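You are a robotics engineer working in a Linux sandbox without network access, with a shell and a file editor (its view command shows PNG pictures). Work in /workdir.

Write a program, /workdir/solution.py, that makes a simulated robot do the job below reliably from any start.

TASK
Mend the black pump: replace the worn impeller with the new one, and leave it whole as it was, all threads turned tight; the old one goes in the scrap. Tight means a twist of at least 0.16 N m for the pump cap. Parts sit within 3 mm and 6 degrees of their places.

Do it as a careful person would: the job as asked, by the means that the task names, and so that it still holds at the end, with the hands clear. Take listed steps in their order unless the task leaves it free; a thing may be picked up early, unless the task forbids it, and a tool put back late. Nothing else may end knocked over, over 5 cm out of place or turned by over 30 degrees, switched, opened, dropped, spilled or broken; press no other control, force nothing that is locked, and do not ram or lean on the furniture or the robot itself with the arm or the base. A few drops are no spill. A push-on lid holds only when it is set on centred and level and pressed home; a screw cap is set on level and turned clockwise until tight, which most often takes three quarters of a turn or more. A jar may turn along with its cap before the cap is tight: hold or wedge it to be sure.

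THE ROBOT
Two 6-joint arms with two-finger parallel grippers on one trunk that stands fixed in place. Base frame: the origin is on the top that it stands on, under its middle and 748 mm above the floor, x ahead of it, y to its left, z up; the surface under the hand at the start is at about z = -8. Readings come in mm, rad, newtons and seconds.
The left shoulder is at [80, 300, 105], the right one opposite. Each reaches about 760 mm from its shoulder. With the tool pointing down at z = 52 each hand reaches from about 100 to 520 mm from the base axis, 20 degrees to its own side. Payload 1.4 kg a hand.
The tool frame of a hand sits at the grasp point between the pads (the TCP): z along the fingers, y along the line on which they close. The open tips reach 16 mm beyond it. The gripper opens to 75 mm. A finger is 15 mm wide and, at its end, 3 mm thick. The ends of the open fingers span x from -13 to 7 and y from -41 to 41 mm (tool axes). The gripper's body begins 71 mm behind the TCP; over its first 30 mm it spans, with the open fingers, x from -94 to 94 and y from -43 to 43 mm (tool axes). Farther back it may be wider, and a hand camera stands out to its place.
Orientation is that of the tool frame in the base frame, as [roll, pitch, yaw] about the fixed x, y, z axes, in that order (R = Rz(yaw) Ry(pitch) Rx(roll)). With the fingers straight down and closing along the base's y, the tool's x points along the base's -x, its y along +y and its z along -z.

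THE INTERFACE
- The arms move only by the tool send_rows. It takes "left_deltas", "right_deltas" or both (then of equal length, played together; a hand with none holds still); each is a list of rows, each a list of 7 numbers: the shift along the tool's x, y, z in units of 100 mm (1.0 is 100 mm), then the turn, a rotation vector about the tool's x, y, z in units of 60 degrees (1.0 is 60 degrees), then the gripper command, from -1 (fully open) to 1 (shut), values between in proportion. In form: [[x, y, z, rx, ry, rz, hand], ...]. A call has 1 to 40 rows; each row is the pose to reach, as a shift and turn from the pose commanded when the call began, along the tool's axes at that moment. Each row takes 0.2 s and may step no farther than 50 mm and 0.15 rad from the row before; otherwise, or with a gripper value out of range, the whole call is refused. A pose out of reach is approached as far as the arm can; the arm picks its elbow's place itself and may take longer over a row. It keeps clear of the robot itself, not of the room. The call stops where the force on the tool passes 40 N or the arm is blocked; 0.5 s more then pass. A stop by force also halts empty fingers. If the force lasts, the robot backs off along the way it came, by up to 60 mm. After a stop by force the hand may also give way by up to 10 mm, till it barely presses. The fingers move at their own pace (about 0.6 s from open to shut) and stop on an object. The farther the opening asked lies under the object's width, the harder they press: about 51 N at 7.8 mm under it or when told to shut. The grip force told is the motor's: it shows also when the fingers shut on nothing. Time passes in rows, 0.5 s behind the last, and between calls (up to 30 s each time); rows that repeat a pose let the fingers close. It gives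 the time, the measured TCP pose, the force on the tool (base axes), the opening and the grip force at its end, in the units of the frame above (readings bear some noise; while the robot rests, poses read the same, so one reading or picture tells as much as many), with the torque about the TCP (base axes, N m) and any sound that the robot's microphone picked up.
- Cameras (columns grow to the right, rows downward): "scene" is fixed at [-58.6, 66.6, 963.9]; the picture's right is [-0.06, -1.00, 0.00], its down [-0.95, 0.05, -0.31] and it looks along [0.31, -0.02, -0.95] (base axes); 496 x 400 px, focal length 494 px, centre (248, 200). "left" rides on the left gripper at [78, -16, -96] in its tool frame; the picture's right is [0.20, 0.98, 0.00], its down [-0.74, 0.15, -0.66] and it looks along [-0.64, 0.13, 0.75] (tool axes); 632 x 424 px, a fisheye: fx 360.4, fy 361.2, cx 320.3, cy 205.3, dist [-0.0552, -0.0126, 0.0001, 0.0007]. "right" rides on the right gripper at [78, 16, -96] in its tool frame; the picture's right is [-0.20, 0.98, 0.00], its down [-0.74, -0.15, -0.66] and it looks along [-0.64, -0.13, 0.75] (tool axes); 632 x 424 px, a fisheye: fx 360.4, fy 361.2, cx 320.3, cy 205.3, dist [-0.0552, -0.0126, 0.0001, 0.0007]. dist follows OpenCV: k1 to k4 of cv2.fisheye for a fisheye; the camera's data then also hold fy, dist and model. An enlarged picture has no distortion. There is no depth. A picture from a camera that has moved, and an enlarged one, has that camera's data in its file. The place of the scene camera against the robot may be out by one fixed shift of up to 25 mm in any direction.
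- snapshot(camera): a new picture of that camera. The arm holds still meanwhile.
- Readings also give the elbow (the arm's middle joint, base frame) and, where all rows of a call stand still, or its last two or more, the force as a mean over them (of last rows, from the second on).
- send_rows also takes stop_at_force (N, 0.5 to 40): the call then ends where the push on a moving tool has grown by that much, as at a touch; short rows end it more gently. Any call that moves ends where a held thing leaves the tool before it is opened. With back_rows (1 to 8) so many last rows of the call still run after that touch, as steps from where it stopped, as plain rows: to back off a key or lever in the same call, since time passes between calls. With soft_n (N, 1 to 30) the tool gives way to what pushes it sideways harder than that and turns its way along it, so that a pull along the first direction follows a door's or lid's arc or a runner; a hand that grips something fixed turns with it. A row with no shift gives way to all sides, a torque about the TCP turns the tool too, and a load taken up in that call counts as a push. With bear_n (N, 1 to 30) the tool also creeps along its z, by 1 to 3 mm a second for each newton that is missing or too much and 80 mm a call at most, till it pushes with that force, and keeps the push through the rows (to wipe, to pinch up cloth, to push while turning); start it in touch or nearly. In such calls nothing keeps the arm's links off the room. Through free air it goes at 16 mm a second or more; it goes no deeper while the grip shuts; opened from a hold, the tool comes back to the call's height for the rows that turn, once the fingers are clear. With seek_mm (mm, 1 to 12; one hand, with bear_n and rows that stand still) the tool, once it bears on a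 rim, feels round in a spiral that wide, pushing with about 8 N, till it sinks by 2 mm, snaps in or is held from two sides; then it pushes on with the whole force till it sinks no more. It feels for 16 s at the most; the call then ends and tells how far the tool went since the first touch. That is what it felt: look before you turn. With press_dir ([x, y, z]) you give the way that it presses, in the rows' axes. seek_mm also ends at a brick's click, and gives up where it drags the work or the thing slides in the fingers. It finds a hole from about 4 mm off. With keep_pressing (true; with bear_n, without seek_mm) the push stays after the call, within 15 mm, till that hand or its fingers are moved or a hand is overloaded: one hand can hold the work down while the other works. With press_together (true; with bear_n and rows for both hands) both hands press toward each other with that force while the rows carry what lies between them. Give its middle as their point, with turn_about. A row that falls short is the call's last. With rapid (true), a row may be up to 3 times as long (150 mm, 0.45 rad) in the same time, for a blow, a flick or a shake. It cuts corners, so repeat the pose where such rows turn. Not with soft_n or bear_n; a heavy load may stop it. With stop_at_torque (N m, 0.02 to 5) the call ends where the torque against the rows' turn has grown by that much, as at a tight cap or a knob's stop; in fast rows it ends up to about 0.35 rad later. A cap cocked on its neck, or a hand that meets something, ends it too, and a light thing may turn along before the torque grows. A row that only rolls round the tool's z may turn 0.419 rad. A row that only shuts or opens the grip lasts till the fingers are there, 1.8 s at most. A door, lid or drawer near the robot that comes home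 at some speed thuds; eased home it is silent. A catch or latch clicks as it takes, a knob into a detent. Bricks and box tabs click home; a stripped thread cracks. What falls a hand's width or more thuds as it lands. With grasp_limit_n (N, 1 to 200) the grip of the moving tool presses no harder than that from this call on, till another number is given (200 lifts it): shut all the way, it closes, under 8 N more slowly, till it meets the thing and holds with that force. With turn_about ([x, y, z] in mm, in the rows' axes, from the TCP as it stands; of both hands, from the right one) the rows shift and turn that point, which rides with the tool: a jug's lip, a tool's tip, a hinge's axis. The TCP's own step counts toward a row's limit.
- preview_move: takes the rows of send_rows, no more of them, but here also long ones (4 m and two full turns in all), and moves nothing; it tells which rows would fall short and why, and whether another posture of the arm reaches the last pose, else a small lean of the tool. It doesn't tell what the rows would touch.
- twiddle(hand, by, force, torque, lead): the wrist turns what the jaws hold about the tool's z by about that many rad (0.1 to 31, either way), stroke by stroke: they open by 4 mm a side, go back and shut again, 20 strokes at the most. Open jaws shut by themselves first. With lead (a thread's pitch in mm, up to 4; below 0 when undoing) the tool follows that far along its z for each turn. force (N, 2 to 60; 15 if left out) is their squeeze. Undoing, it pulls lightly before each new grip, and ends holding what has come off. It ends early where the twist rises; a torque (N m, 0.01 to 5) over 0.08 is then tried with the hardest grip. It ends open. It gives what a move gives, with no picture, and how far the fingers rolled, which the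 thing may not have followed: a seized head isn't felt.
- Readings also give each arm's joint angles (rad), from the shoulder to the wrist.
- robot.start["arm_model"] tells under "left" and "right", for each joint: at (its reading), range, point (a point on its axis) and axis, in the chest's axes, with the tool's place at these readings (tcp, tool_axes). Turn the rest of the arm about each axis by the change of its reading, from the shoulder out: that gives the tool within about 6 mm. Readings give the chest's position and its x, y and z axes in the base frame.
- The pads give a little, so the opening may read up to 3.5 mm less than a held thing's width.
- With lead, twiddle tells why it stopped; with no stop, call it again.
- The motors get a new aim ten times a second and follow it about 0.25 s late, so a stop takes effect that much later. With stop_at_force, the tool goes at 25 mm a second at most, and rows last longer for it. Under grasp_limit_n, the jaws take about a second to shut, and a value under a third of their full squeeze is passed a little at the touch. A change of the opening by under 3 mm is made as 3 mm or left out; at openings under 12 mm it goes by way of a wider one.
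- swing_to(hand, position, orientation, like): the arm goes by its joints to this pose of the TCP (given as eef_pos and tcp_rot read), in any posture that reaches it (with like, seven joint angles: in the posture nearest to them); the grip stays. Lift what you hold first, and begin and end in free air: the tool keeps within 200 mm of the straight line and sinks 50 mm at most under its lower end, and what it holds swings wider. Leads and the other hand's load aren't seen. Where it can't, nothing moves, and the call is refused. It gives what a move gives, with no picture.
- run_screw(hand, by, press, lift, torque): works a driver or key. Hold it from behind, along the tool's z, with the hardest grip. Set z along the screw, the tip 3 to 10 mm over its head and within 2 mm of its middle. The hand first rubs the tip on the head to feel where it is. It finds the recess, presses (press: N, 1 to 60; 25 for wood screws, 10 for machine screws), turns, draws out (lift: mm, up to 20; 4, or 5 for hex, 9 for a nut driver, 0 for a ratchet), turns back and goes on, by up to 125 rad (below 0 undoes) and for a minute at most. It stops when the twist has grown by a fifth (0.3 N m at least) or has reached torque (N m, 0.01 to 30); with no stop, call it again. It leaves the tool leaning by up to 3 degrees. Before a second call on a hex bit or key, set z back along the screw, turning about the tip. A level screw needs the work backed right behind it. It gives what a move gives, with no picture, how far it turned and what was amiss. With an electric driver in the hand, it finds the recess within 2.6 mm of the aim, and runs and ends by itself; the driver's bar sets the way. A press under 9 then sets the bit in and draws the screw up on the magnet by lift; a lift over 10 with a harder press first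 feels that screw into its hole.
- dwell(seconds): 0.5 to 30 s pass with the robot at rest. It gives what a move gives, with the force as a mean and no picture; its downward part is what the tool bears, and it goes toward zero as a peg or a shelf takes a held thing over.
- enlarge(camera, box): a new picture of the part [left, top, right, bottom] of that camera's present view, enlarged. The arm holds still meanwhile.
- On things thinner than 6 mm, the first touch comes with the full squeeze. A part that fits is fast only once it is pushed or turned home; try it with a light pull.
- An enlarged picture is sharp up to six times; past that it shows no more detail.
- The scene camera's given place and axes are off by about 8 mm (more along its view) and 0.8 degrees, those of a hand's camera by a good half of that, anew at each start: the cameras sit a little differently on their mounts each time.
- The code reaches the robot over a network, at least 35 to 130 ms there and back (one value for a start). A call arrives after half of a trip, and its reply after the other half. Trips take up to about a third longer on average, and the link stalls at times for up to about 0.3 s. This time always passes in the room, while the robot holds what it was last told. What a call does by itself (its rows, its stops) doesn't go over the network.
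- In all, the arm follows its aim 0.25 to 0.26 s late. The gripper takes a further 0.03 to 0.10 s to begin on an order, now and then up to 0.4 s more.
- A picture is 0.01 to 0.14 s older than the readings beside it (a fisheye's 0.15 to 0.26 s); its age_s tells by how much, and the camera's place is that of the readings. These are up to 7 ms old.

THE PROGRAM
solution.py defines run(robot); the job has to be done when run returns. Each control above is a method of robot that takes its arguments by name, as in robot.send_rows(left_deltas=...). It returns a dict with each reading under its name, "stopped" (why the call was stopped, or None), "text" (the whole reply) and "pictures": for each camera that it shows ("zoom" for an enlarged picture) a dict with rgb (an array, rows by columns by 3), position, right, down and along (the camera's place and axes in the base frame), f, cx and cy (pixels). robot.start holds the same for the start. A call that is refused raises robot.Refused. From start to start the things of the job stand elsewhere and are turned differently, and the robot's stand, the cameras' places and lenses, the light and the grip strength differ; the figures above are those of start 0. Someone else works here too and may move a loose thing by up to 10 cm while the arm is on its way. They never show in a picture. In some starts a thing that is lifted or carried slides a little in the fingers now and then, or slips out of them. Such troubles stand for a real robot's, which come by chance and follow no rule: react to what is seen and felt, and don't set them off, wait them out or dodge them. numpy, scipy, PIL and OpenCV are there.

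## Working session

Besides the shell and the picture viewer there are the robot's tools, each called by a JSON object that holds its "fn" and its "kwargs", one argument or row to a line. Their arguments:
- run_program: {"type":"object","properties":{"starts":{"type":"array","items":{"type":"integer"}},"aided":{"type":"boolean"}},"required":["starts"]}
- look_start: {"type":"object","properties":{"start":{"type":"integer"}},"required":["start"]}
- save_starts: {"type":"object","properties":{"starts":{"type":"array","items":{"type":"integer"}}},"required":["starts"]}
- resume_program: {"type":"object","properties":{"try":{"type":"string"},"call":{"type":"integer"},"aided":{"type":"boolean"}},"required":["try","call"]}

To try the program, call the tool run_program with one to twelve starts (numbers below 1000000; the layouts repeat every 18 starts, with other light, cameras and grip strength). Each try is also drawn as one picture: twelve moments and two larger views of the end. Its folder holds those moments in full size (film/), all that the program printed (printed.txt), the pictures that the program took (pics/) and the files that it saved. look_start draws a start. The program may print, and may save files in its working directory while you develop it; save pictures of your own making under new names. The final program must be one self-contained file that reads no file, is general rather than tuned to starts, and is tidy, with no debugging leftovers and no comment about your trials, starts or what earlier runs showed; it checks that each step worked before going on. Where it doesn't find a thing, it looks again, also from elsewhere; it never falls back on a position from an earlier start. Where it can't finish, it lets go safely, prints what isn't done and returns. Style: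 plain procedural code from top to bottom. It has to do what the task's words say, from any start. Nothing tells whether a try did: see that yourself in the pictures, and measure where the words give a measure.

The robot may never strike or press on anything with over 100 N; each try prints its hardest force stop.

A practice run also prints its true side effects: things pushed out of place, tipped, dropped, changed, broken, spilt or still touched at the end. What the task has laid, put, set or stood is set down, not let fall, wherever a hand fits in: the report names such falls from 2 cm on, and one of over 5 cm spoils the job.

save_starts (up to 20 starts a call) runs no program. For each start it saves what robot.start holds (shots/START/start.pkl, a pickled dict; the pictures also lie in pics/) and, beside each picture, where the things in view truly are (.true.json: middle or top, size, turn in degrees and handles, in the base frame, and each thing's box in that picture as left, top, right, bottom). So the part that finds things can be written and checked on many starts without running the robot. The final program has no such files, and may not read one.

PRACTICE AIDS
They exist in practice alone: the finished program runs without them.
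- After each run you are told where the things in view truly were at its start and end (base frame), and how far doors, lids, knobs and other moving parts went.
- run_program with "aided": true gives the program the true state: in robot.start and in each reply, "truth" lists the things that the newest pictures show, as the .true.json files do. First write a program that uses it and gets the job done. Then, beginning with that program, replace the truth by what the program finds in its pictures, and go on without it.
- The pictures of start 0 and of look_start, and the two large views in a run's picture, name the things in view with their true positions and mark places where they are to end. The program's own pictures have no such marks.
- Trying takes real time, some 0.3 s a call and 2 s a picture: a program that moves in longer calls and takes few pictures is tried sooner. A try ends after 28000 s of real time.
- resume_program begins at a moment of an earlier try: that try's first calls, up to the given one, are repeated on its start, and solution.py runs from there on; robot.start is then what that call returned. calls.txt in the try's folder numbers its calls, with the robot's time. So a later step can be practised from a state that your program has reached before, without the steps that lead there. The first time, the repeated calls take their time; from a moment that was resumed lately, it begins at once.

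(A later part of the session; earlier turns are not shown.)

{"fn": "run_program", "kwargs": {
  "starts": [8],
  "aided": true
}}

```text
start 8: the program ran to its end; ended at 335 s after 243 calls; force stops 0; side effects: none; picture: runs/037_start8/film.png
truly, at the start (base frame, mm): new impeller middle [242.0, -56.0, 8.0], turned 75.0 degrees; pump cap middle [281.0, 121.0, 89.0], turned -130.0 degrees; scrap tray top [441.0, 334.0, 0.0], turned -156.0 degrees; scrap middle [441.0, 334.0, 8.0], turned -156.0 degrees; leaflet middle [529.0, -59.0, 128.0], turned -120.0 degrees
truly, at the end (base frame, mm): new impeller middle [281.0, 121.0, 53.0], turned 111.0 degrees; coin strainer middle [327.0, 262.0, 6.0], turned -101.0 degrees; pump cap middle [251.0, 323.0, 17.0], turned -173.0 degrees; worn impeller middle [440.0, 335.0, 12.0], turned -87.0 degrees; scrap tray top [441.0, 334.0, 0.0], turned -156.0 degrees; scrap middle [441.0, 334.0, 8.0], turned -156.0 degrees; leaflet middle [529.0, -59.0, 128.0], turned -120.0 degrees
Setback: the new impeller does not lie in its seat | CRASH Traceback (most recent call last): |     elif th.grip and (t['tilt']>20 or t['foot_top_z'][0]>DEV.T['leaflet']['foot_top_z'][0]+8): raise RuntimeEr | RuntimeError: awkward [283s, 1 pecks, 34 pics]
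```

```bash
cd /workdir && ls src runs | head -80 && wc -l src/*.py dev_post.py devvis.py && cat b.sh
```

```text
runs:
002_start1
003_start2
004_start0
005_start0
006_start0
007_start0
008_start0
009_start0
009_start1
009_start11
009_start13
010_start0
011_start0
011_start13
011_start2
011_start3
011_start6
011_start8
012_start0
013_start0
014_start8
014_start9
015_start8
015_start9
016_start0
017_start8
018_start8
019_start8
020_start8
021_start8
022_start8
023_start8
024_start8
025_start8
026_start8
027_start8
028_start8
029_start8
030_start8
031_start8
032_start8
033_start8
034_start18
034_start19
034_start20
034_start21
034_start22
034_start23
034_start24
034_start25
034_start26
034_start27
034_start28
034_start29
035_start30
035_start31
035_start32
035_start33
035_start34
035_start35
035_start36
035_start37
035_start38
035_start39
035_start40
035_start41
036_start42
036_start43
036_start44
036_start45
036_start46
036_start47
036_start48
036_start49
036_start50
036_start51
036_start52
036_start53
037_start8
   69 src/00_head.py
  215 src/10_arm.py
   56 src/20_camera.py
  107 src/30_shapes.py
  135 src/40_fit.py
   48 src/45_fingers.py
  115 src/50_parts.py
   98 src/55_routes.py
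   54 src/60_hand.py
  230 src/70_skills.py
  321 src/80_job.py
   82 dev_post.py
   99 devvis.py
 1629 total
cat src/[0-9]*.py > solution.py; [ "$1" = final ] || cat dev_post.py "$@" >> solution.py
```

```bash
cd /workdir && cat src/00_head.py src/10_arm.py src/20_camera.py
```

```text
"""Replace the worn impeller of the drain pump.

Lengths are in mm, angles in rad. A pose is a pair (position, rotation matrix).
"""
from types import SimpleNamespace

import cv2
import numpy as np
from scipy.optimize import least_squares
from scipy.spatial.transform import Rotation

UP = np.array([0.0, 0.0, 1.0])


class Setback(Exception):
    """A step did not work; it may be tried again."""


def unit(v):
    return v / (np.linalg.norm(v, axis=-1, keepdims=True) + 1e-12)


def turn(vector):
    """Rotation matrix of a rotation vector."""
    return cv2.Rodrigues(np.asarray(vector, float))[0]


def turn_vector(matrix):
    return Rotation.from_matrix(matrix).as_rotvec()


def about_z(angle):
    c, s = np.cos(angle), np.sin(angle)
    return np.array([[c, -s, 0], [s, c, 0], [0, 0, 1.0]])


def turn_between(a, b):
    """The shortest rotation that takes direction a to direction b."""
    axis = np.cross(a, b)
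    return turn(unit(axis) * np.arctan2(np.linalg.norm(axis), a @ b))


def nearest_rotation(matrix):
    u, _, vt = np.linalg.svd(matrix)
    return u @ vt


def wrap(angle, period=2 * np.pi):
    return (angle + period / 2) % period - period / 2


def heading(rotation):
    """Turn about the vertical of something that stands about upright."""
    level = turn_between(rotation[:, 2], UP) @ rotation
    return np.arctan2(level[1, 0], level[0, 0])


def compose(a, b):
    return a[0] + a[1] @ b[0], a[1] @ b[1]


def inverse(a):
    return -a[1].T @ a[0], a[1].T


def upright(x, y, z, yaw=0.0):
    return np.array([x, y, z], float), about_z(yaw)


# ---------------------------------------------------------------- arms

JOINTS = [0, 1, 3, 4, 5, 6]
POINTING_DOWN = np.diag([-1.0, 1.0, -1.0])
LIMIT_MARGIN = 0.045
MM_PER_RAD = 45.0


def make_arm(robot, side):
    model = robot.start["arm_model"][side]
    chest = np.array(robot.start["chest position"], float)
    arm = SimpleNamespace(
        robot=robot, side=side, reading=robot.start, opening=75.0,
        zero=np.array(model["at"])[JOINTS], limits=np.array(model["range"])[JOINTS],
        points=np.array(model["point"])[JOINTS] + chest, axes=unit(np.array(model["axis"], float)[JOINTS]),
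        tool=(np.array(model["tcp"]) + chest, nearest_rotation(np.array(model["tool_axes"]).T)),
        offsets=np.zeros(6), mount=None, held=None, hold=None)
    arm.base = arm.points[0, :2]
    arm.home = bearing(arm, read_pose(arm)[0])
    arm.aim = joints_of(arm)
    return arm


def reading(arm, name):
    return arm.reading[arm.side + "_" + name]


def read_pose(arm):
    return np.array(reading(arm, "eef_pos"), float), Rotation.from_euler("xyz", reading(arm, "tcp_rot")).as_matrix()


def forward(arm, q):
    """Tool pose, Jacobian and joint places at joint angles q."""
    rotation, shift, axes, points = np.eye(3), np.zeros(3), [], []
    for axis, point, change in zip(arm.axes, arm.points, q - arm.zero):
        axes.append(rotation @ axis)
        points.append(rotation @ point + shift)
        step = turn(axis * change)
        shift, rotation = shift + rotation @ (point - step @ point), rotation @ step
    pose = compose((shift, rotation), arm.tool)
    axes, points = np.array(axes), np.array(points)
    return pose, np.vstack([np.cross(axes, pose[0] - points).T, axes.T]), points


def solve_joints(arm, pose, q):
    """Joint angles for a tool pose, followed from q; None if the arm is too short."""
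    q = np.array(q, float)
    for _ in range(40):
        now, jacobian, _ = forward(arm, q)
        error = np.r_[pose[0] - now[0], turn_vector(pose[1] @ now[1].T)]
        if np.abs(error[:3]).max() < 0.01 and np.abs(error[3:]).max() < 1e-4:
            return q
        step = np.linalg.lstsq(jacobian, error, rcond=None)[0]
        q += step * min(1.0, 0.4 / np.abs(step).max())
    return None


def joints_of(arm):
    """The true joint angles, as far as the offsets of their readings are known."""
    q = np.array(reading(arm, "joint angles"))[JOINTS]
    solved = solve_joints(arm, read_pose(arm), q)
    return arm.offsets + (q if solved is None else solved)


def tool_pose(arm):
    return forward(arm, joints_of(arm))[0]


def keep_within_limits(arm, q, margin):
    return np.clip(q, arm.limits[:, 0] + arm.offsets + margin, arm.limits[:, 1] + arm.offsets - margin)


def bearing(arm, position):
    offset = position[:2] - arm.base
    return np.arctan2(offset[1], offset[0])


def posture_for(arm, pose):
    """Elbow-up joint angles for a pose with the fingers about downward; None if out of reach."""
    direction = bearing(arm, pose[0])
    roll = wrap(heading(pose[1] @ POINTING_DOWN) - direction)
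    sign = arm.axes[0, 2]
    q = solve_joints(arm, pose, [sign * direction, 0.5, 1.4, 1.2, np.pi / 2, -sign * roll])
    return q if q is not None and np.all(q == keep_within_limits(arm, q, LIMIT_MARGIN)) else None


def rows_for(arm, aims):
    start = inverse(forward(arm, arm.aim - arm.offsets)[0])
    steps = [compose(start, forward(arm, q - arm.offsets)[0]) for q in aims]
    rows = [[*(shift / 100), *(turn_vector(rotation) / (np.pi / 3)), 1 - 2 * arm.opening / 75] for shift, rotation in steps]
    return {arm.side + "_deltas": rows}


def check_fingers(arm):
    thing = arm.held
    if thing and reading(arm, "finger_gap") < thing.width - 6:
        thing.pose, thing.seat, thing.lost = compose(tool_pose(arm), arm.hold), None, True
        arm.held = None
        raise Setback(f"the {thing.name} has left the fingers")


def send(arm, aims):
    """Plays joint aims as rows and keeps track of the aim that is left standing."""
    arm.reading = arm.robot.send_rows(**rows_for(arm, aims))
    cut_short = bool(arm.reading["stopped"]) or "out of reach" in arm.reading["text"]
    arm.aim = joints_of(arm) if cut_short else np.array(aims[-1])
    check_fingers(arm)
    if arm.reading["stopped"]:
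        raise Setback(f"the {arm.side} arm was stopped on its way")
    return not cut_short


def friction_lag(arm, q):
    """How far each joint trails its aim; the shoulder's friction grows with its load."""
    stretch = np.linalg.norm(forward(arm, q)[2][4, :2] - arm.base)
    return np.array([7.5, 1.5 + 0.052 * stretch, 12.5, 10.0, 10.0, 11.0]) * 1e-3


def follow(arm, path, free=True):
    """Follows a joint path, leading each joint by the lag that its friction causes."""
    before = joints_of(arm)
    lead, last, aims = arm.aim - before, before, [arm.aim]
    for q in path:
        moving, lag = np.abs(q - last) > 1e-3, friction_lag(arm, q)
        lead = np.where(moving, np.sign(q - last) * lag, np.clip(lead, -lag, lag))
        last = np.where(moving, q, last)
        previous, aim = aims[-1], q + lead
        shift, rotation = compose(inverse(forward(arm, previous)[0]), forward(arm, aim)[0])
        parts = int(max(np.linalg.norm(shift) / 42, np.linalg.norm(turn_vector(rotation)) / 0.135)) + 1
        aims += [previous + (aim - previous) * k / parts for k in range(1, parts + 1)]
    for first in range(1, len(aims), 18):
        if not send(arm, aims[first:first + 18]):
            return
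    if free:
        after = joints_of(arm)
        slid = (after - before) * np.sign(lead) > 0.006
        arm.aim = arm.aim - 0.4 * slid * (arm.aim - after - lead)


def follow_poses(arm, poses, free=True):
    path = [joints_of(arm)]
    for pose in poses:
        q = solve_joints(arm, pose, path[-1])
        if q is None:
            raise Setback(f"the {arm.side} arm cannot reach far enough")
        path.append(keep_within_limits(arm, q, 0.02))
    follow(arm, path[1:], free)


def move_straight(arm, pose, step=20.0, free=True):
    start = tool_pose(arm)
    shift, spin = pose[0] - start[0], turn_vector(pose[1] @ start[1].T)
    count = int(max(np.linalg.norm(shift) / step, np.linalg.norm(spin) / 0.09)) + 1
    parts = np.arange(1, count + 1) / count
    follow_poses(arm, [(start[0] + part * shift, turn(part * spin) @ start[1]) for part in parts], free)


def rise(arm, height, step=10.0, free=True):
    position, axes = tool_pose(arm)
    move_straight(arm, (position + height * UP, axes), step, free)


def pose_error(arm, pose):
    """What is missing to a pose: three lengths, and three angles weighted as lengths."""
    now = tool_pose(arm)
    return np.r_[pose[0] - now[0], MM_PER_RAD * turn_vector(pose[1] @ now[1].T)]


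def best_correction(arm, pose):
    """Joint changes toward a pose nearby. A joint that moves lands roughly, so few of them are moved."""
    error = pose_error(arm, pose)
    jacobian = forward(arm, joints_of(arm))[1] * np.repeat([1, MM_PER_RAD], 3)[:, None]
    options = []
    for used in grid_of(*[(0, 1)] * 6)[1:]:
        change = np.linalg.lstsq(jacobian * used, error, rcond=None)[0] * used
        options.append((np.sum((jacobian @ change - error) ** 2) + np.sum((0.0012 * jacobian * used) ** 2), change))
    return min(options, key=lambda option: option[0])[1]


def settle(arm, pose, within=1.0, tries=8):
    """Moves to a pose nearby and corrects until the readings agree with it."""
    if np.linalg.norm(pose_error(arm, pose)) > 6:
        move_straight(arm, pose, 5.0)
    for _ in range(tries):
        if np.linalg.norm(pose_error(arm, pose)) < within:
            break
        before, change = joints_of(arm), best_correction(arm, pose)
        follow(arm, [before + change])
        stuck = (joints_of(arm) - before) * np.sign(change) < 0.4 * np.abs(change)
        arm.aim = arm.aim - 0.002 * stuck * np.sign(change)
    return np.linalg.norm(pose_error(arm, pose))


def press(arm, force):
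    """Pushes straight down, a little at a time, until the arm feels that force (N)."""
    position, axes = forward(arm, arm.aim)[0]
    for depth in np.arange(1, 25) * 2.5:
        q = solve_joints(arm, (position - depth * UP, axes), arm.aim)
        if q is None or reading(arm, "wrist_force")[2] > force:
            return
        send(arm, [q])


def relax(arm):
    """Takes the push, pull or twist off the arm."""
    send(arm, [joints_of(arm)])


def set_opening(arm, opening):
    """Opens or shuts the fingers and returns the gap that they come to."""
    arm.opening, arm.held = opening, None
    send(arm, [arm.aim] * 2)
    return reading(arm, "finger_gap")


# ---------------------------------------------------------------- pictures

def make_view(picture, shift=np.zeros(3)):
    """A picture with its camera's pose and a colour scale on which edges count alike in sun and shade."""
    axes = nearest_rotation(np.array([picture["right"], picture["down"], picture["along"]], float).T)
    rgb = picture["rgb"].astype(np.float32)
    return SimpleNamespace(
        pose=(np.array(picture["position"], float) + shift, axes), rgb=rgb, tone=np.log(rgb + 22),
        focal=np.array([picture["f"], picture.get("fy", picture["f"])]),
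        centre=np.array([picture["cx"], picture["cy"]]) - 0.5,
        fisheye=picture["dist"] if picture.get("model") == "fisheye" else None,
        size=np.array(rgb.shape[1::-1]), blocked=np.zeros(rgb.shape[:2], np.uint8), fields={})


def project(view, points):
    """Pixels of points; those behind the camera land far outside the picture."""
    local = (points - view.pose[0]) @ view.pose[1]
    if view.fisheye is None:
        plane = local[..., :2] / np.maximum(local[..., 2:], 1e-2)
    else:
        radius = np.linalg.norm(local[..., :2], axis=-1, keepdims=True) + 1e-9
        angle = np.minimum(np.arctan2(radius, local[..., 2:]), 1.45)
        plane = local[..., :2] / radius * angle * np.polyval([*view.fisheye[::-1], 1.0], angle ** 2)
    return plane * view.focal + view.centre


def sample(image, pixels):
    """Interpolated values of an image at an array of pixels; zero outside."""
    flat = pixels.reshape(-1, 2).astype(np.float32)
    padded = np.pad(flat, ((0, -len(flat) % 512), (0, 0))).reshape(-1, 512, 2)
    values = cv2.remap(image, padded, None, cv2.INTER_LINEAR)
    return values.reshape(-1, *image.shape[2:])[:len(flat)].reshape(*pixels.shape[:-1], *image.shape[2:])


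def in_sight(view, pixels):
    inside = np.all((pixels > 3) & (pixels < view.size - 4), axis=-1)
    return inside & (sample(view.blocked, pixels) == 0)


def pixels_per_mm(view, point):
    return view.focal[0] / np.linalg.norm(point - view.pose[0])


def edge_field(view, blur):
    """Per pixel, the edge direction as (cos, sin) of twice its angle, so that clutter averages to zero."""
    blur = max(0.5, round(blur * 2) / 2)
    if blur not in view.fields:
        smooth = cv2.GaussianBlur(view.tone, (0, 0), 0.7 + 0.15 * blur)
        gx, gy = cv2.Sobel(smooth, -1, 1, 0) / 8, cv2.Sobel(smooth, -1, 0, 1) / 8
        xx, yy, xy = (gx * gx).mean(2), (gy * gy).mean(2), (gx * gy).mean(2)
        floor = (0.03 / (1 + 0.15 * blur)) ** 2 + 3 * np.median(xx + yy)
        field = np.dstack([xx - yy, 2 * xy]) / (xx + yy + floor)[..., None]
        view.fields[blur] = cv2.GaussianBlur(field, (0, 0), blur) * np.float32(np.hypot(1, blur / 1.6))
    return view.fields[blur]
```

```bash
cd /workdir && cat src/30_shapes.py src/40_fit.py
```

```text
# ---------------------------------------------------------------- shapes
# A shape holds edge samples, round rods whose outline depends on the viewpoint, and solids that hide them.
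# An edge sample is: point, tangent, the normals of its two faces, its rounding, its weight.

def new_shape():
    return SimpleNamespace(edges=np.zeros((0, 14)), rods=[], solids=[])


def add_edges(shape, points, tangents, face_a, face_b, rounding=0.0, weight=1.0):
    ones = np.ones((len(points), 1))
    parts = [points, tangents * ones, face_a * ones, face_b * ones, rounding * ones, weight * ones]
    shape.edges = np.vstack([shape.edges, np.hstack(parts)])


def spaced(a, b, spacing, count=None):
    a, b = np.array(a, float), np.array(b, float)
    count = count or max(2, round(np.linalg.norm(b - a) / spacing))
    return a + (b - a) * ((np.arange(count) + 0.5) / count)[:, None]


def add_line(shape, a, b, face_a, face_b, spacing=3.0, rounding=0.0, weight=1.0):
    add_edges(shape, spaced(a, b, spacing), unit(np.subtract(b, a)), face_a, face_b, rounding, weight)


def add_ring(shape, radius, level, facing=1, axis=2, centre=(0, 0, 0), weight=1.0, spacing=2.5, hole=False):
    """The circle where a cylinder's wall meets an end face that looks along (1) or against (-1) the axis."""
    count = max(12, round(radius) * round(2 * np.pi / spacing))
    angle = (np.arange(count)[:, None] + 0.5) * 2 * np.pi / count
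    u, v, w = np.roll(np.eye(3), 2 - axis, axis=0)
    radial = np.cos(angle) * u + np.sin(angle) * v
    points = np.array(centre) + level * w + radius * radial
    add_edges(shape, points, np.cross(w, radial), facing * w, -radial if hole else radial, 0.0, weight)


def add_cylinder(shape, radius, low, high, axis=2, centre=(0, 0, 0), bore=0.0, weight=1.0):
    along = np.eye(3)[axis]
    shape.rods.append((spaced(centre + low * along, centre + high * along, 2.5), along, radius, weight))
    shape.solids.append(("tube", axis, np.array(centre, float), low + 0.3, high - 0.3, radius - 0.3, bore and bore + 0.3))


def add_box(shape, low, high, rounding=0.0, weight=1.0, yaw=0.0, spacing=3.0):
    low, high, frame = np.array(low, float), np.array(high, float), about_z(yaw)
    middle, half = (low + high) / 2, (high - low) / 2 - rounding
    for axis in range(3):
        i, j = (axis + 1) % 3, (axis + 2) % 3
        for sign_i, sign_j in ((1, 1), (1, -1), (-1, 1), (-1, -1)):
            a, b = sign_i * frame[:, i], sign_j * frame[:, j]
            point, span = frame @ middle + a * half[i] + b * half[j], frame[:, axis] * half[axis]
            add_line(shape, point - span, point + span, a, b, spacing, rounding, weight)
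    shrink = 0.3 + 0.35 * rounding
    shape.solids.append(("box", frame, low + shrink, high - shrink))


def slab_span(start, step, low, high):
    step = np.where(np.abs(step) < 1e-9, 1e-9, step)
    a, b = (low - start) / step, (high - start) / step
    return np.minimum(a, b), np.maximum(a, b)


def circle_span(start, step, radius):
    a, b = (step * step).sum(1) + 1e-9, (start * step).sum(1)
    root = np.sqrt(np.maximum(b * b - a * ((start * start).sum(1) - radius ** 2), 0))
    return (-b - root) / a, (-b + root) / a


def hidden(solids, points, eye):
    """Which points a solid hides from the eye."""
    result = np.zeros(len(points), bool)
    for kind, *solid in solids:
        if kind == "box":
            frame, low, high = solid
            enter, leave = slab_span(points @ frame, (eye - points) @ frame, low, high)
            result |= np.maximum(enter.max(1), 0) < np.minimum(leave.min(1), 1)
            continue
        axis, centre, low, high, radius, bore = solid
        start, step, across = points - centre, eye - points, [i for i in range(3) if i != axis]
        enter, leave = slab_span(start[:, axis], step[:, axis], low, high)
        outer = circle_span(start[:, across], step[:, across], radius)
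        inner = circle_span(start[:, across], step[:, across], bore)
        enter, leave = np.maximum(np.maximum(enter, outer[0]), 0), np.minimum(np.minimum(leave, outer[1]), 1)
        result |= (enter < leave) & ((enter < inner[0]) | (leave > inner[1]))
    return result


def outline(shape, eye):
    """Points, tangents and weights of the edges of a shape that show from an eye given in its own frame."""
    point, tangent, a, b = (shape.edges[:, k:k + 3] for k in (0, 3, 6, 9))
    rounding, weight = shape.edges[:, 12:13], shape.edges[:, 13]
    sight = unit(eye - point)
    front_a, front_b = (a * sight).sum(1) > 0.03, (b * sight).sum(1) > 0.03
    crease, bisector, grazing = front_a & front_b, unit(a + b), unit(np.cross(tangent, sight))
    grazing *= np.sign((grazing * bisector).sum(1, keepdims=True))
    points = [point + rounding * np.where(crease[:, None], bisector, grazing)]
    tangents = [tangent]
    weights = [weight * (front_a | front_b) * np.where(crease, np.where(rounding[:, 0] > 1, 0.0, 0.7), 1.0)]
    for centres, along, radius, rod_weight in shape.rods:
        offset = (eye - centres[0]) - (eye - centres[0]) @ along * along
        cosine = min(1.0, radius / np.linalg.norm(offset))
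        for side in (1, -1):
            points.append(centres + radius * (cosine * unit(offset) + side * np.sqrt(1 - cosine ** 2) * np.cross(along, unit(offset))))
            tangents.append(np.tile(along, (len(centres), 1)))
            weights.append(np.full(len(centres), rod_weight))
    points, tangents, weights = np.vstack(points), np.vstack(tangents), np.concatenate(weights)
    weights = weights * ~hidden(shape.solids, points, eye)
    return points, tangents, weights


# ---------------------------------------------------------------- fitting shapes to pictures

def seen_edges(view, shape, pose, others=()):
    """Visible edge samples of a shape at a pose, in the base frame; others are (shape, pose) pairs in the way."""
    points, tangents, weights = outline(shape, (view.pose[0] - pose[0]) @ pose[1])
    points, tangents = points @ pose[1].T + pose[0], tangents @ pose[1].T
    keep = (weights > 0) & in_sight(view, project(view, points))
    for other, (origin, axes) in others:
        keep &= ~hidden(other.solids, (points - origin) @ axes, (view.pose[0] - origin) @ axes)
    return points[keep], tangents[keep], weights[keep]


def pixels_and_normals(view, points, tangents):
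    pixels = project(view, points)
    along = unit(project(view, points + tangents) - pixels)
    return pixels, along[..., ::-1] * [1, -1]


def edge_agreement(view, points, tangents, blur):
    """How well the picture shows an edge of the right direction at each sample."""
    pixels, normals = pixels_and_normals(view, points, tangents)
    field = sample(edge_field(view, blur), pixels)
    nx, ny = normals[..., 0], normals[..., 1]
    return field[..., 0] * (nx * nx - ny * ny) + field[..., 1] * 2 * nx * ny


def edge_candidates(view, pixels, normals, reach):
    """Offsets and strengths of the steps in colour across each edge sample."""
    offsets = np.arange(-reach - 2, reach + 3, dtype=float)
    along = normals[:, ::-1] * [1, -1]
    grid = (pixels[:, None, None] + offsets[:, None, None] * normals[:, None, None]
            + np.arange(-3.0, 3.1, 1.5)[:, None] * along[:, None, None])
    profile = sample(view.tone, np.clip(grid, 0, view.size - 1)).mean(2)
    slope = np.sqrt(((profile[:, 2:] - profile[:, :-2]) ** 2).mean(2)) / 2
    left, middle, right = slope[:, :-2], slope[:, 1:-1], slope[:, 2:]
    peak = (middle > left) & (middle >= right)
    exact = offsets[2:-2] + peak * 0.5 * (right - left) / np.maximum(2 * middle - left - right, 1e-6)
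    floor = 0.014 + 2 * np.percentile(slope, 30)
    return exact, peak * middle ** 2 / (middle ** 2 + floor ** 2) * (0.6 + 0.4 * np.minimum(middle / 0.15, 1))


def edge_measurements(view, shape, pose, width, others):
    """Edge candidates across each visible edge sample, and how the samples move with the pose."""
    points, tangents, weights = seen_edges(view, shape, pose, others)
    if len(points) < 12:
        return None
    pixels, normals = pixels_and_normals(view, points, tangents)
    offsets, strengths = edge_candidates(view, pixels, normals, int(2.5 * width + 2))
    slope = np.stack([((project(view, points + 0.1 * e) - pixels) * normals).sum(1) * 10 for e in np.eye(3)], 1)
    return offsets, strengths, weights, np.hstack([slope, np.cross(points - pose[0], slope)])


def fit(sights, pose, reach=4.0, others=(), slack=(10.0, 10.0, 10.0, 0.06, 0.06, 0.3), prior=None):
    """Refines the pose of a thing; returns it with the share of its visible edges that the pictures confirm.

    sights are (view, shape) pairs; reach is how far off (mm) an edge may be at first;
    slack is how far the pose may stray from the prior one.
    """
    prior = prior or pose
    scale = pixels_per_mm(sights[0][0], pose[0])
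    finest, share, stiffness = max(0.7, 0.22 * scale), 0.0, 1 / np.array(slack) ** 2
    for width in [*np.geomspace(max(reach * scale / 2, finest), finest, 6), finest]:
        measured = [edge_measurements(view, shape, pose, width, others) for view, shape in sights]
        if None in measured:
            return pose, 0.0
        offsets, strengths, weights, jacobian = (np.concatenate(part) for part in zip(*measured))
        astray = np.r_[pose[0] - prior[0], turn_vector(pose[1] @ prior[1].T)]
        step = np.zeros(6)
        for _ in range(5):
            likely = strengths * np.exp(-0.5 * ((offsets - (jacobian @ step)[:, None]) / width) ** 2)
            total = likely.sum(1)
            target = (likely * offsets).sum(1) / (total + 1e-9)
            trust = weights * total / (total + 0.15) / (3 * width) ** 2
            step = np.linalg.solve(jacobian.T @ (jacobian * trust[:, None]) + np.diag(stiffness),
                                   jacobian.T @ (trust * target) - stiffness * astray)
        pose = pose[0] + step[:3], turn(step[3:]) @ pose[1]
        near = strengths * np.exp(-0.5 * ((offsets - (jacobian @ step)[:, None]) / (1.5 * finest)) ** 2)
        share = (weights * near.max(1)).sum() / weights.sum()
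    return pose, share


def grid_of(*axes):
    return np.stack(np.meshgrid(*axes, indexing="ij"), -1).reshape(-1, len(axes))


def steps(limit, step):
    count = int(np.ceil(limit / step))
    return np.arange(-count, count + 1) * step


def best_places(view, shape, pose, shifts, turns=(0.0,), others=(), blur=1.5, count=3, apart=4.0):
    """The poses among given shifts and turns about its own axis at which a shape best matches the picture."""
    blur *= pixels_per_mm(view, pose[0])
    found = []
    for angle in turns:
        rotation = pose[1] @ about_z(angle)
        points, tangents, weights = seen_edges(view, shape, (pose[0], rotation), others)
        if len(points) < 12:
            continue
        pick = slice(None, None, len(points) // 160 + 1)
        scores = edge_agreement(view, points[pick] + shifts[:, None], tangents[pick], blur) @ weights[pick]
        scores /= weights[pick].sum()
        found += [(scores[k], angle, shifts[k]) for k in np.argsort(-scores)[:20 * count]]
    kept = []
    for score, angle, shift in sorted(found, key=lambda entry: -entry[0]):
        if len(kept) < count and all(np.linalg.norm(shift - s) + 30 * abs(angle - a) > apart for _, a, s in kept):
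            kept.append((score, angle, shift))
    return [((pose[0] + shift, pose[1] @ about_z(angle)), score) for score, angle, shift in kept]


def locate(view, shape, pose, spread, turns=(0.0,), lean=0.05, others=(), yaw_slack=0.2):
    """Searches for a shape within spread (mm, level and upward) of a pose; gives the pose and its share."""
    step = max(1.2, spread[0] / 9)
    shifts = grid_of(steps(spread[0], step), steps(spread[0], step), steps(spread[1], 1.6 * step)) @ pose[1].T
    slack = (spread[0], spread[0], max(spread[1], 0.5), lean, lean, yaw_slack)

    def refined(start, reach):
        tilt = turn_between(start[1][:, 2], pose[1][:, 2])
        return fit([(view, shape)], start, reach, others, slack, (pose[0], tilt @ start[1]))

    places = best_places(view, shape, pose, shifts, turns, others, 0.6 * step, 4, 2 * step)
    best = max([refined(pose, 1.5)] + [refined(place, 1.3 * step + 1) for place, _ in places], key=lambda found: found[1])
    for _ in range(2 if lean > 0.02 and best[1] > 0 else 0):
        position, axes = best[0]
        pivot = position + axes[:, 2] * shape.edges[:, 2].min()
        tilts = [turn(0.028 * np.array([np.cos(a), np.sin(a), 0])) for a in np.arange(6) * np.pi / 3]
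        starts = [(pivot + tilt @ (position - pivot), tilt @ axes) for tilt in tilts]
        starts += [(position + lift * axes[:, 2], axes) for lift in (-2, 2)]
        rival = max((refined(start, 1.5) for start in starts), key=lambda found: found[1])
        if rival[1] < best[1] + 0.005:
            break
        best = rival
    return best
```

```bash
cd /workdir && cat src/45_fingers.py src/50_parts.py src/55_routes.py src/60_hand.py
```

```text
# ---------------------------------------------------------------- the hand in its own camera

FINGER_BOX = [170, 90, 480, 298]
# Along a finger, in the tool frame: z, x of the side nearest the camera, x of the far side, thickness.
FINGER_STATIONS = [(16.0, 5.7, -5.3, 2.6), (-0.4, 6.0, -19.7, 5.5), (-11.3, 6.0, -25.8, 7.5),
                   (-45.0, 6.1, -44.6, 21.5), (-75.0, 8.0, -50.0, 34.0)]


def finger_corners(gap, sign):
    return np.array([[(near, sign * gap / 2, z), (near, sign * (gap / 2 + thick), z),
                      (far, sign * (gap / 2 + thick), z), (far, sign * gap / 2, z)]
                     for z, near, far, thick in FINGER_STATIONS])


def finger_shape(gap):
    """The outline of the open fingers as the hand's camera sees it."""
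    shape, toward = new_shape(), np.array([1.0, 0, 0])
    for sign in (1, -1):
        corners = finger_corners(gap, sign)
        lines = [(corners[0, 0], corners[0, 1]), (corners[0, 0], corners[0, 3])]
        lines += [(a[k], b[k]) for a, b in zip(corners[:3], corners[1:4]) for k in (1, 3)]
        for a, b in lines:
            add_edges(shape, spaced(a, b, 0, 3 + int(np.linalg.norm(b - a) / 2.5)), unit(b - a), toward, toward)
    return shape


def block_fingers(view, tool, gap):
    """Marks the pixels that the fingers cover."""
    for sign in (1, -1):
        corners = finger_corners(gap, sign) @ tool[1].T + tool[0]
        for a, b in zip(corners[:-1], corners[1:]):
            hull = cv2.convexHull(np.round(project(view, np.vstack([a, (a + b) / 2, b]))).astype(np.int32))
            cv2.fillConvexPoly(view.blocked, hull, 255)
            cv2.polylines(view.blocked, [hull], True, 255, 1 + 2 * round(view.focal[0] / 170))


def locate_fingers(sights, tool):
    """Where the fingers are according to the uncorrected camera, and how well they show."""
    shifts = grid_of(*[steps(14, 1.4)] * 3) @ tool[1].T
    scores = 0
    for view, shape in sights:
        points, tangents, _ = seen_edges(view, shape, tool)
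        scores = scores + edge_agreement(view, points[::2] + shifts[:, None], tangents[::2], 4).mean(1)
    slack = (3, 3, 3, 0.005, 0.005, 0.005)
    return max((fit(sights, (tool[0] + shifts[k], tool[1]), 1.6, slack=slack) for k in np.argsort(-scores)[:9:3]),
               key=lambda found: found[1])


# ---------------------------------------------------------------- the things of the job
# Each has its origin in the middle of its underside. Heights in the pump are taken from the table.

IMPELLER_SEAT, SHAFT_TOP, STRAINER_SEAT, CAP_SEAT, THREAD_START, RIM = 45.0, 56.5, 71.0, 72.3, 78.3, 82.0
THREAD_LEAD = 3.0 / (2 * np.pi)


def pump_shape(capped):
    """x points to the yellow block, y along the thin pipe."""
    shape = new_shape()
    add_box(shape, (-78, -51.8, 0), (78, 51.8, 3), spacing=3.9)
    add_box(shape, (-32, -27, 3), (34.5, 27, 31), weight=0.6)
    add_box(shape, (36.5, -34, 3), (64, 34, 37), rounding=3.8)
    add_cylinder(shape, 33.6, 38, 72)
    add_ring(shape, 33.6, 38, facing=-1, weight=0.5)
    add_cylinder(shape, 37.2, 71, 72)
    add_ring(shape, 37.2, 72)
    add_cylinder(shape, 10.9, -71, -32, axis=0, centre=(0, 0, 54.6))
    add_ring(shape, 10.9, -71, facing=-1, axis=0, centre=(0, 0, 54.6))
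    add_cylinder(shape, 8.4, 32, 70.6, axis=1, centre=(-10.9, 0, 55))
    add_ring(shape, 8.4, 70.6, axis=1, centre=(-10.9, 0, 55))
    for x, y in grid_of((-68, 68), (-42, 42)):
        add_ring(shape, 4.1, 3.9, centre=(x, y, 0), weight=0.5)
    if capped:
        add_cylinder(shape, 37.2, CAP_SEAT, CAP_SEAT + 22.3)
        add_ring(shape, 37.2, CAP_SEAT + 22.3)
    else:
        add_cylinder(shape, 33.3, 72, 81, bore=30.7)
        add_ring(shape, 33.3, 81.7)
        add_ring(shape, 30.7, 80.9, hole=True)
    return shape


def cap_shape():
    """The grip bar lies along x."""
    shape = new_shape()
    add_cylinder(shape, 37.2, 0, 22.3)
    add_ring(shape, 37.2, 0, facing=-1)
    add_ring(shape, 37.2, 22.3)
    add_ring(shape, 35.6, 24.6, weight=0.3)
    add_box(shape, (-26.9, -6.4, 22.5), (26.9, 6.4, 42.3), rounding=2.1, spacing=2.1)
    return shape


def add_disc(shape, radius, thickness):
    add_ring(shape, radius, 0, facing=-1, spacing=2)
    add_ring(shape, radius, thickness, spacing=2)
    shape.solids.append(("tube", 2, np.zeros(3), 0.3, thickness - 0.3, radius - 0.3, 0))


def strainer_shape():
    shape = new_shape()
    add_disc(shape, 30.5, 2.5)
    add_cylinder(shape, 6.5, 2.5, 19)
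    add_ring(shape, 6.5, 19, spacing=1.5)
    for outer in (27.0, 21.5, 16.0):
        add_ring(shape, outer, 2.5, weight=0.3, hole=True)
        add_ring(shape, outer - 2.7, 2.5, weight=0.3)
    return shape


def impeller_shape():
    """A vane, and a flat of the hexagonal hole, face along x."""
    shape = new_shape()
    add_disc(shape, 24, 2)
    add_cylinder(shape, 7.8, 2, 22.6)
    add_ring(shape, 7.8, 22.6, spacing=1.5)
    for k in range(6):
        add_box(shape, (6.5, -0.9, 2), (22.8, 0.9, 10.3), yaw=k * np.pi / 3, spacing=2.3, weight=0.6)
    return shape


def tray_shape():
    shape = new_shape()
    for half_x, half_y, level in ((65, 50, 25), (61, 46, 25), (57, 42, 3)):
        for sign in (1, -1):
            add_line(shape, (10 - half_x, sign * half_y, level), (half_x - 10, sign * half_y, level), UP, UP)
            add_line(shape, (sign * half_x, 10 - half_y, level), (sign * half_x, half_y - 10, level), UP, UP)
    shape.solids.append(("box", np.eye(3), np.array([-60.0, -45, 0]), np.array([60.0, 45, 2])))
    return shape


def leaflet_shape():
    """A ruled sheet that leans back toward +y."""
    shape, frame = new_shape(), turn([-0.47, 0, 0])
    front, foot = -frame[:, 1], np.array([0, -96.5, 0])
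    for x in (-210, -68, 68, 210):
        add_line(shape, foot + frame @ (x, 0, 0), foot + frame @ (x, 0, 297 if abs(x) > 200 else 254), front, front, 8)
    for z in (0, 130, 254, 297):
        add_line(shape, foot + frame @ (-210, 0, z), foot + frame @ (210, 0, z), front, front, 8)
    shape.solids.append(("box", frame, foot @ frame + (-210, 0.5, 0), foot @ frame + (210, 60, 297)))
    shape.solids.append(("box", np.eye(3), np.array([-210.0, -60, 0]), np.array([210.0, 96, 60])))
    return shape


def make_thing(name, shape, radius, period=0.0, grip=0.0, width=0.0, opening=0.0):
    """period is the turn after which it looks the same; grip is the height of the TCP when a hand holds it."""
    return SimpleNamespace(name=name, shape=shape, radius=radius, period=period, grip=grip, width=width,
                           opening=opening, pose=None, seat=None, lost=True)


def make_cell(robot):
    cell = SimpleNamespace(
        robot=robot, arms=[make_arm(robot, side) for side in ("left", "right")], table=-4.0,
        pump=make_thing("pump", pump_shape(capped=True), 85, 2 * np.pi),
        tray=make_thing("scrap tray", tray_shape(), 75, np.pi),
        leaflet=make_thing("leaflet", leaflet_shape(), 0, 2 * np.pi),
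        cap=make_thing("cap", cap_shape(), 37, np.pi, 44, 12.8, 34),
        strainer=make_thing("strainer", strainer_shape(), 31, 0.0, 24.5, 13, 26),
        worn=make_thing("worn impeller", impeller_shape(), 24, np.pi / 3, 29.5, 15.6, 25),
        new=make_thing("new impeller", impeller_shape(), 24, np.pi / 3, 28.5, 15.6, 28))
    cell.things = [cell.pump, cell.tray, cell.leaflet, cell.cap, cell.strainer, cell.worn, cell.new]
    return cell


# ---------------------------------------------------------------- keeping clear

SAFE_GAP = 24.0
HAND_BODY = np.vstack([grid_of(np.linspace(-94, 100, 8), (-43, -15, 15, 43), (-71, -115)),
                       grid_of((-90, -44, 10), (-45, 0, 45), (-160, -220))])


def distance_to(thing, points):
    local, distances = (points - thing.pose[0]) @ thing.pose[1], []
    for kind, *solid in thing.shape.solids:
        if kind == "box":
            frame, low, high = solid
            beyond = np.maximum(low - local @ frame, local @ frame - high)
        else:
            axis, centre, low, high, radius, _ = solid
            along, across = (local - centre)[:, axis], np.linalg.norm(np.delete(local - centre, axis, 1), axis=1)
            beyond = np.c_[np.maximum(low - along, along - high), across - radius]
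        distances.append(np.linalg.norm(np.maximum(beyond, 0), axis=1))
    return np.min(distances, axis=0)


def hand_points(arm):
    """Points on the hand and on what it holds, in the tool frame."""
    points = [HAND_BODY] + [finger_corners(arm.opening, sign).reshape(-1, 3) for sign in (1, -1)]
    if arm.held:
        points.append(arm.held.shape.edges[::12, :3] @ arm.hold[1].T + arm.hold[0])
    return np.vstack(points)


def clearance(cell, arm, poses, ignore=()):
    """The smallest gap between the hand and the things around it, over some tool poses."""
    local = hand_points(arm)
    points = np.vstack([local @ axes.T + position for position, axes in poses])
    things = [t for t in cell.things if t.pose and t is not arm.held and all(t is not other for other in ignore)]
    return min([distance_to(thing, points).min() for thing in things] + [np.inf])


def hand_pose(arm, position, roll=0.0, lean=0.0):
    """Fingers down, rolled from the arm's own direction, then leaning away from its base."""
    return np.array(position, float), about_z(bearing(arm, position)) @ turn([0, -lean, 0]) @ about_z(roll) @ POINTING_DOWN


def lean_to_reach(arm, pose):
    """Joint angles for a pose, leaning the hand outward as little as is needed; None if no lean helps."""
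    axis = about_z(bearing(arm, pose[0])) @ [0, -1, 0]
    postures = (posture_for(arm, (pose[0], turn(axis * lean) @ pose[1])) for lean in np.arange(0, 0.9, 0.06))
    return next((q for q in postures if q is not None), None)


def passes_own_body(arm, q):
    return "every row is in reach" in arm.robot.preview_move(**rows_for(arm, [q]))["text"]


def joint_path(stops):
    return [q for a, b in zip(stops, stops[1:])
            for q in np.linspace(a, b, int(np.max(np.abs(b - a) / [0.08, 0.08, 0.09, 0.1, 0.1, 0.12])) + 2)[1:]]


def route_stop(arm, q, height, radius):
    """The posture q, raised to a height and drawn in to a radius."""
    position, axes = forward(arm, q)[0]
    offset = position[:2] - arm.base
    if position[2] >= height and np.linalg.norm(offset) <= radius:
        return q
    moved = np.r_[arm.base + unit(offset) * min(radius, np.linalg.norm(offset)), max(position[2], height)]
    return lean_to_reach(arm, (moved, axes))


def travel(cell, arm, pose):
    """Takes the hand to a pose by the lowest route that keeps clear of everything known."""
    start, goal = joints_of(arm), lean_to_reach(arm, pose)
    if goal is None:
        raise Setback(f"the {arm.side} arm cannot reach far enough")
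    wanted = min(SAFE_GAP, clearance(cell, arm, [forward(arm, q)[0] for q in (start, goal)])) - 3
    inner = min(np.linalg.norm(forward(arm, q)[0][0][:2] - arm.base) for q in (start, goal))
    routes = []
    for radius, height in grid_of((inner, 220, 1000), cell.table + np.array([70, 100, 135, 165, 195])):
        stops = [route_stop(arm, q, height, r) for q, r in ((start, 1000), (start, radius), (goal, radius), (goal, 1000))]
        if any(q is None for q in stops):
            continue
        near = np.linalg.norm(forward(arm, start)[0][0] - forward(arm, goal)[0][0]) < 70 and not routes
        path = joint_path([start, goal] if near else [start, *stops, goal])
        routes.append((min(wanted, clearance(cell, arm, [forward(arm, q)[0] for q in path])), path))
        if routes[-1][0] >= wanted:
            break
    gap, path = max(routes, key=lambda route: route[0], default=(0, None))
    if path is None or gap < min(wanted, 8):
        raise Setback(f"no clear way for the {arm.side} arm")
    follow(arm, path)


def park(cell, arm, roll=0.0):
    """Draws the hand in along the way it stood at first, which is known to be free."""
    pose = hand_pose(arm, np.r_[arm.base, 165] + about_z(arm.home) @ [150, 0, 0], roll)
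    if np.linalg.norm(pose_error(arm, pose)) > 15:
        travel(cell, arm, pose)


# ---------------------------------------------------------------- looking with a hand

PUMP_BOX, PART_BOX = [130, 0, 510, 255], [200, 0, 460, 230]


def take_picture(robot, camera, box=None):
    reply = robot.enlarge(camera=camera, box=box) if box else robot.snapshot(camera=camera)
    return make_view(next(iter(reply["pictures"].values())))


def calibrate_camera(cell, arm):
    """Finds how the hand's camera really sits, from the outline of the fingers against the table."""
    best, inward = 0.0, -np.sign(arm.base[1])
    for roll in (0, 0.8 * inward, -0.6 * inward):
        park(cell, arm, roll)
        sights = []
        for opening in (75, 40):
            set_opening(arm, opening)
            arm.reading = arm.robot.dwell(seconds=0.5)
            sights.append((take_picture(arm.robot, arm.side, FINGER_BOX), finger_shape(reading(arm, "finger_gap"))))
        fingers, share = locate_fingers(sights, read_pose(arm))
        if share > best:
            best, arm.mount = share, compose(inverse(fingers), read_pose(arm))
        if best > 0.68:
            break


def look(arm, box=None):
    """A picture from the hand, taken once the arm is at rest, since pictures lag behind the readings."""
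    arm.reading = arm.robot.dwell(seconds=0.5)
    check_fingers(arm)
    view, tool = take_picture(arm.robot, arm.side, box), tool_pose(arm)
    view.pose = compose(compose(tool, arm.mount or upright(0, 0, 0)), compose(inverse(read_pose(arm)), view.pose))
    block_fingers(view, tool, reading(arm, "finger_gap"))
    return view


def calibrate_joints(arm, sightings):
    """Finds the joint offsets with which several sightings of a fixed, upright thing agree.

    A sighting is the read joint angles and the thing's pose in the tool frame.
    """
    def misfit(x):
        seen = [compose(forward(arm, q + x[4:])[0], pose) for q, pose in sightings]
        errors = [np.r_[p + RIM * axes[:, 2] - x[:3], 90 * turn_vector(axes @ about_z(-x[3]))] for p, axes in seen]
        return np.concatenate([*errors, x[4:] * [60, 50, 35, 14, 14, 10]])

    first = compose(forward(arm, sightings[0][0])[0], sightings[0][1])
    guess = np.r_[first[0] + RIM * UP, heading(first[1]), np.zeros(6)]
    x = least_squares(misfit, guess, loss="soft_l1", x_scale=[1] * 3 + [0.01] * 7).x
    arm.aim, arm.offsets = arm.aim + x[4:] - arm.offsets, x[4:]
    return upright(x[0], x[1], x[2] - RIM, x[3])
```

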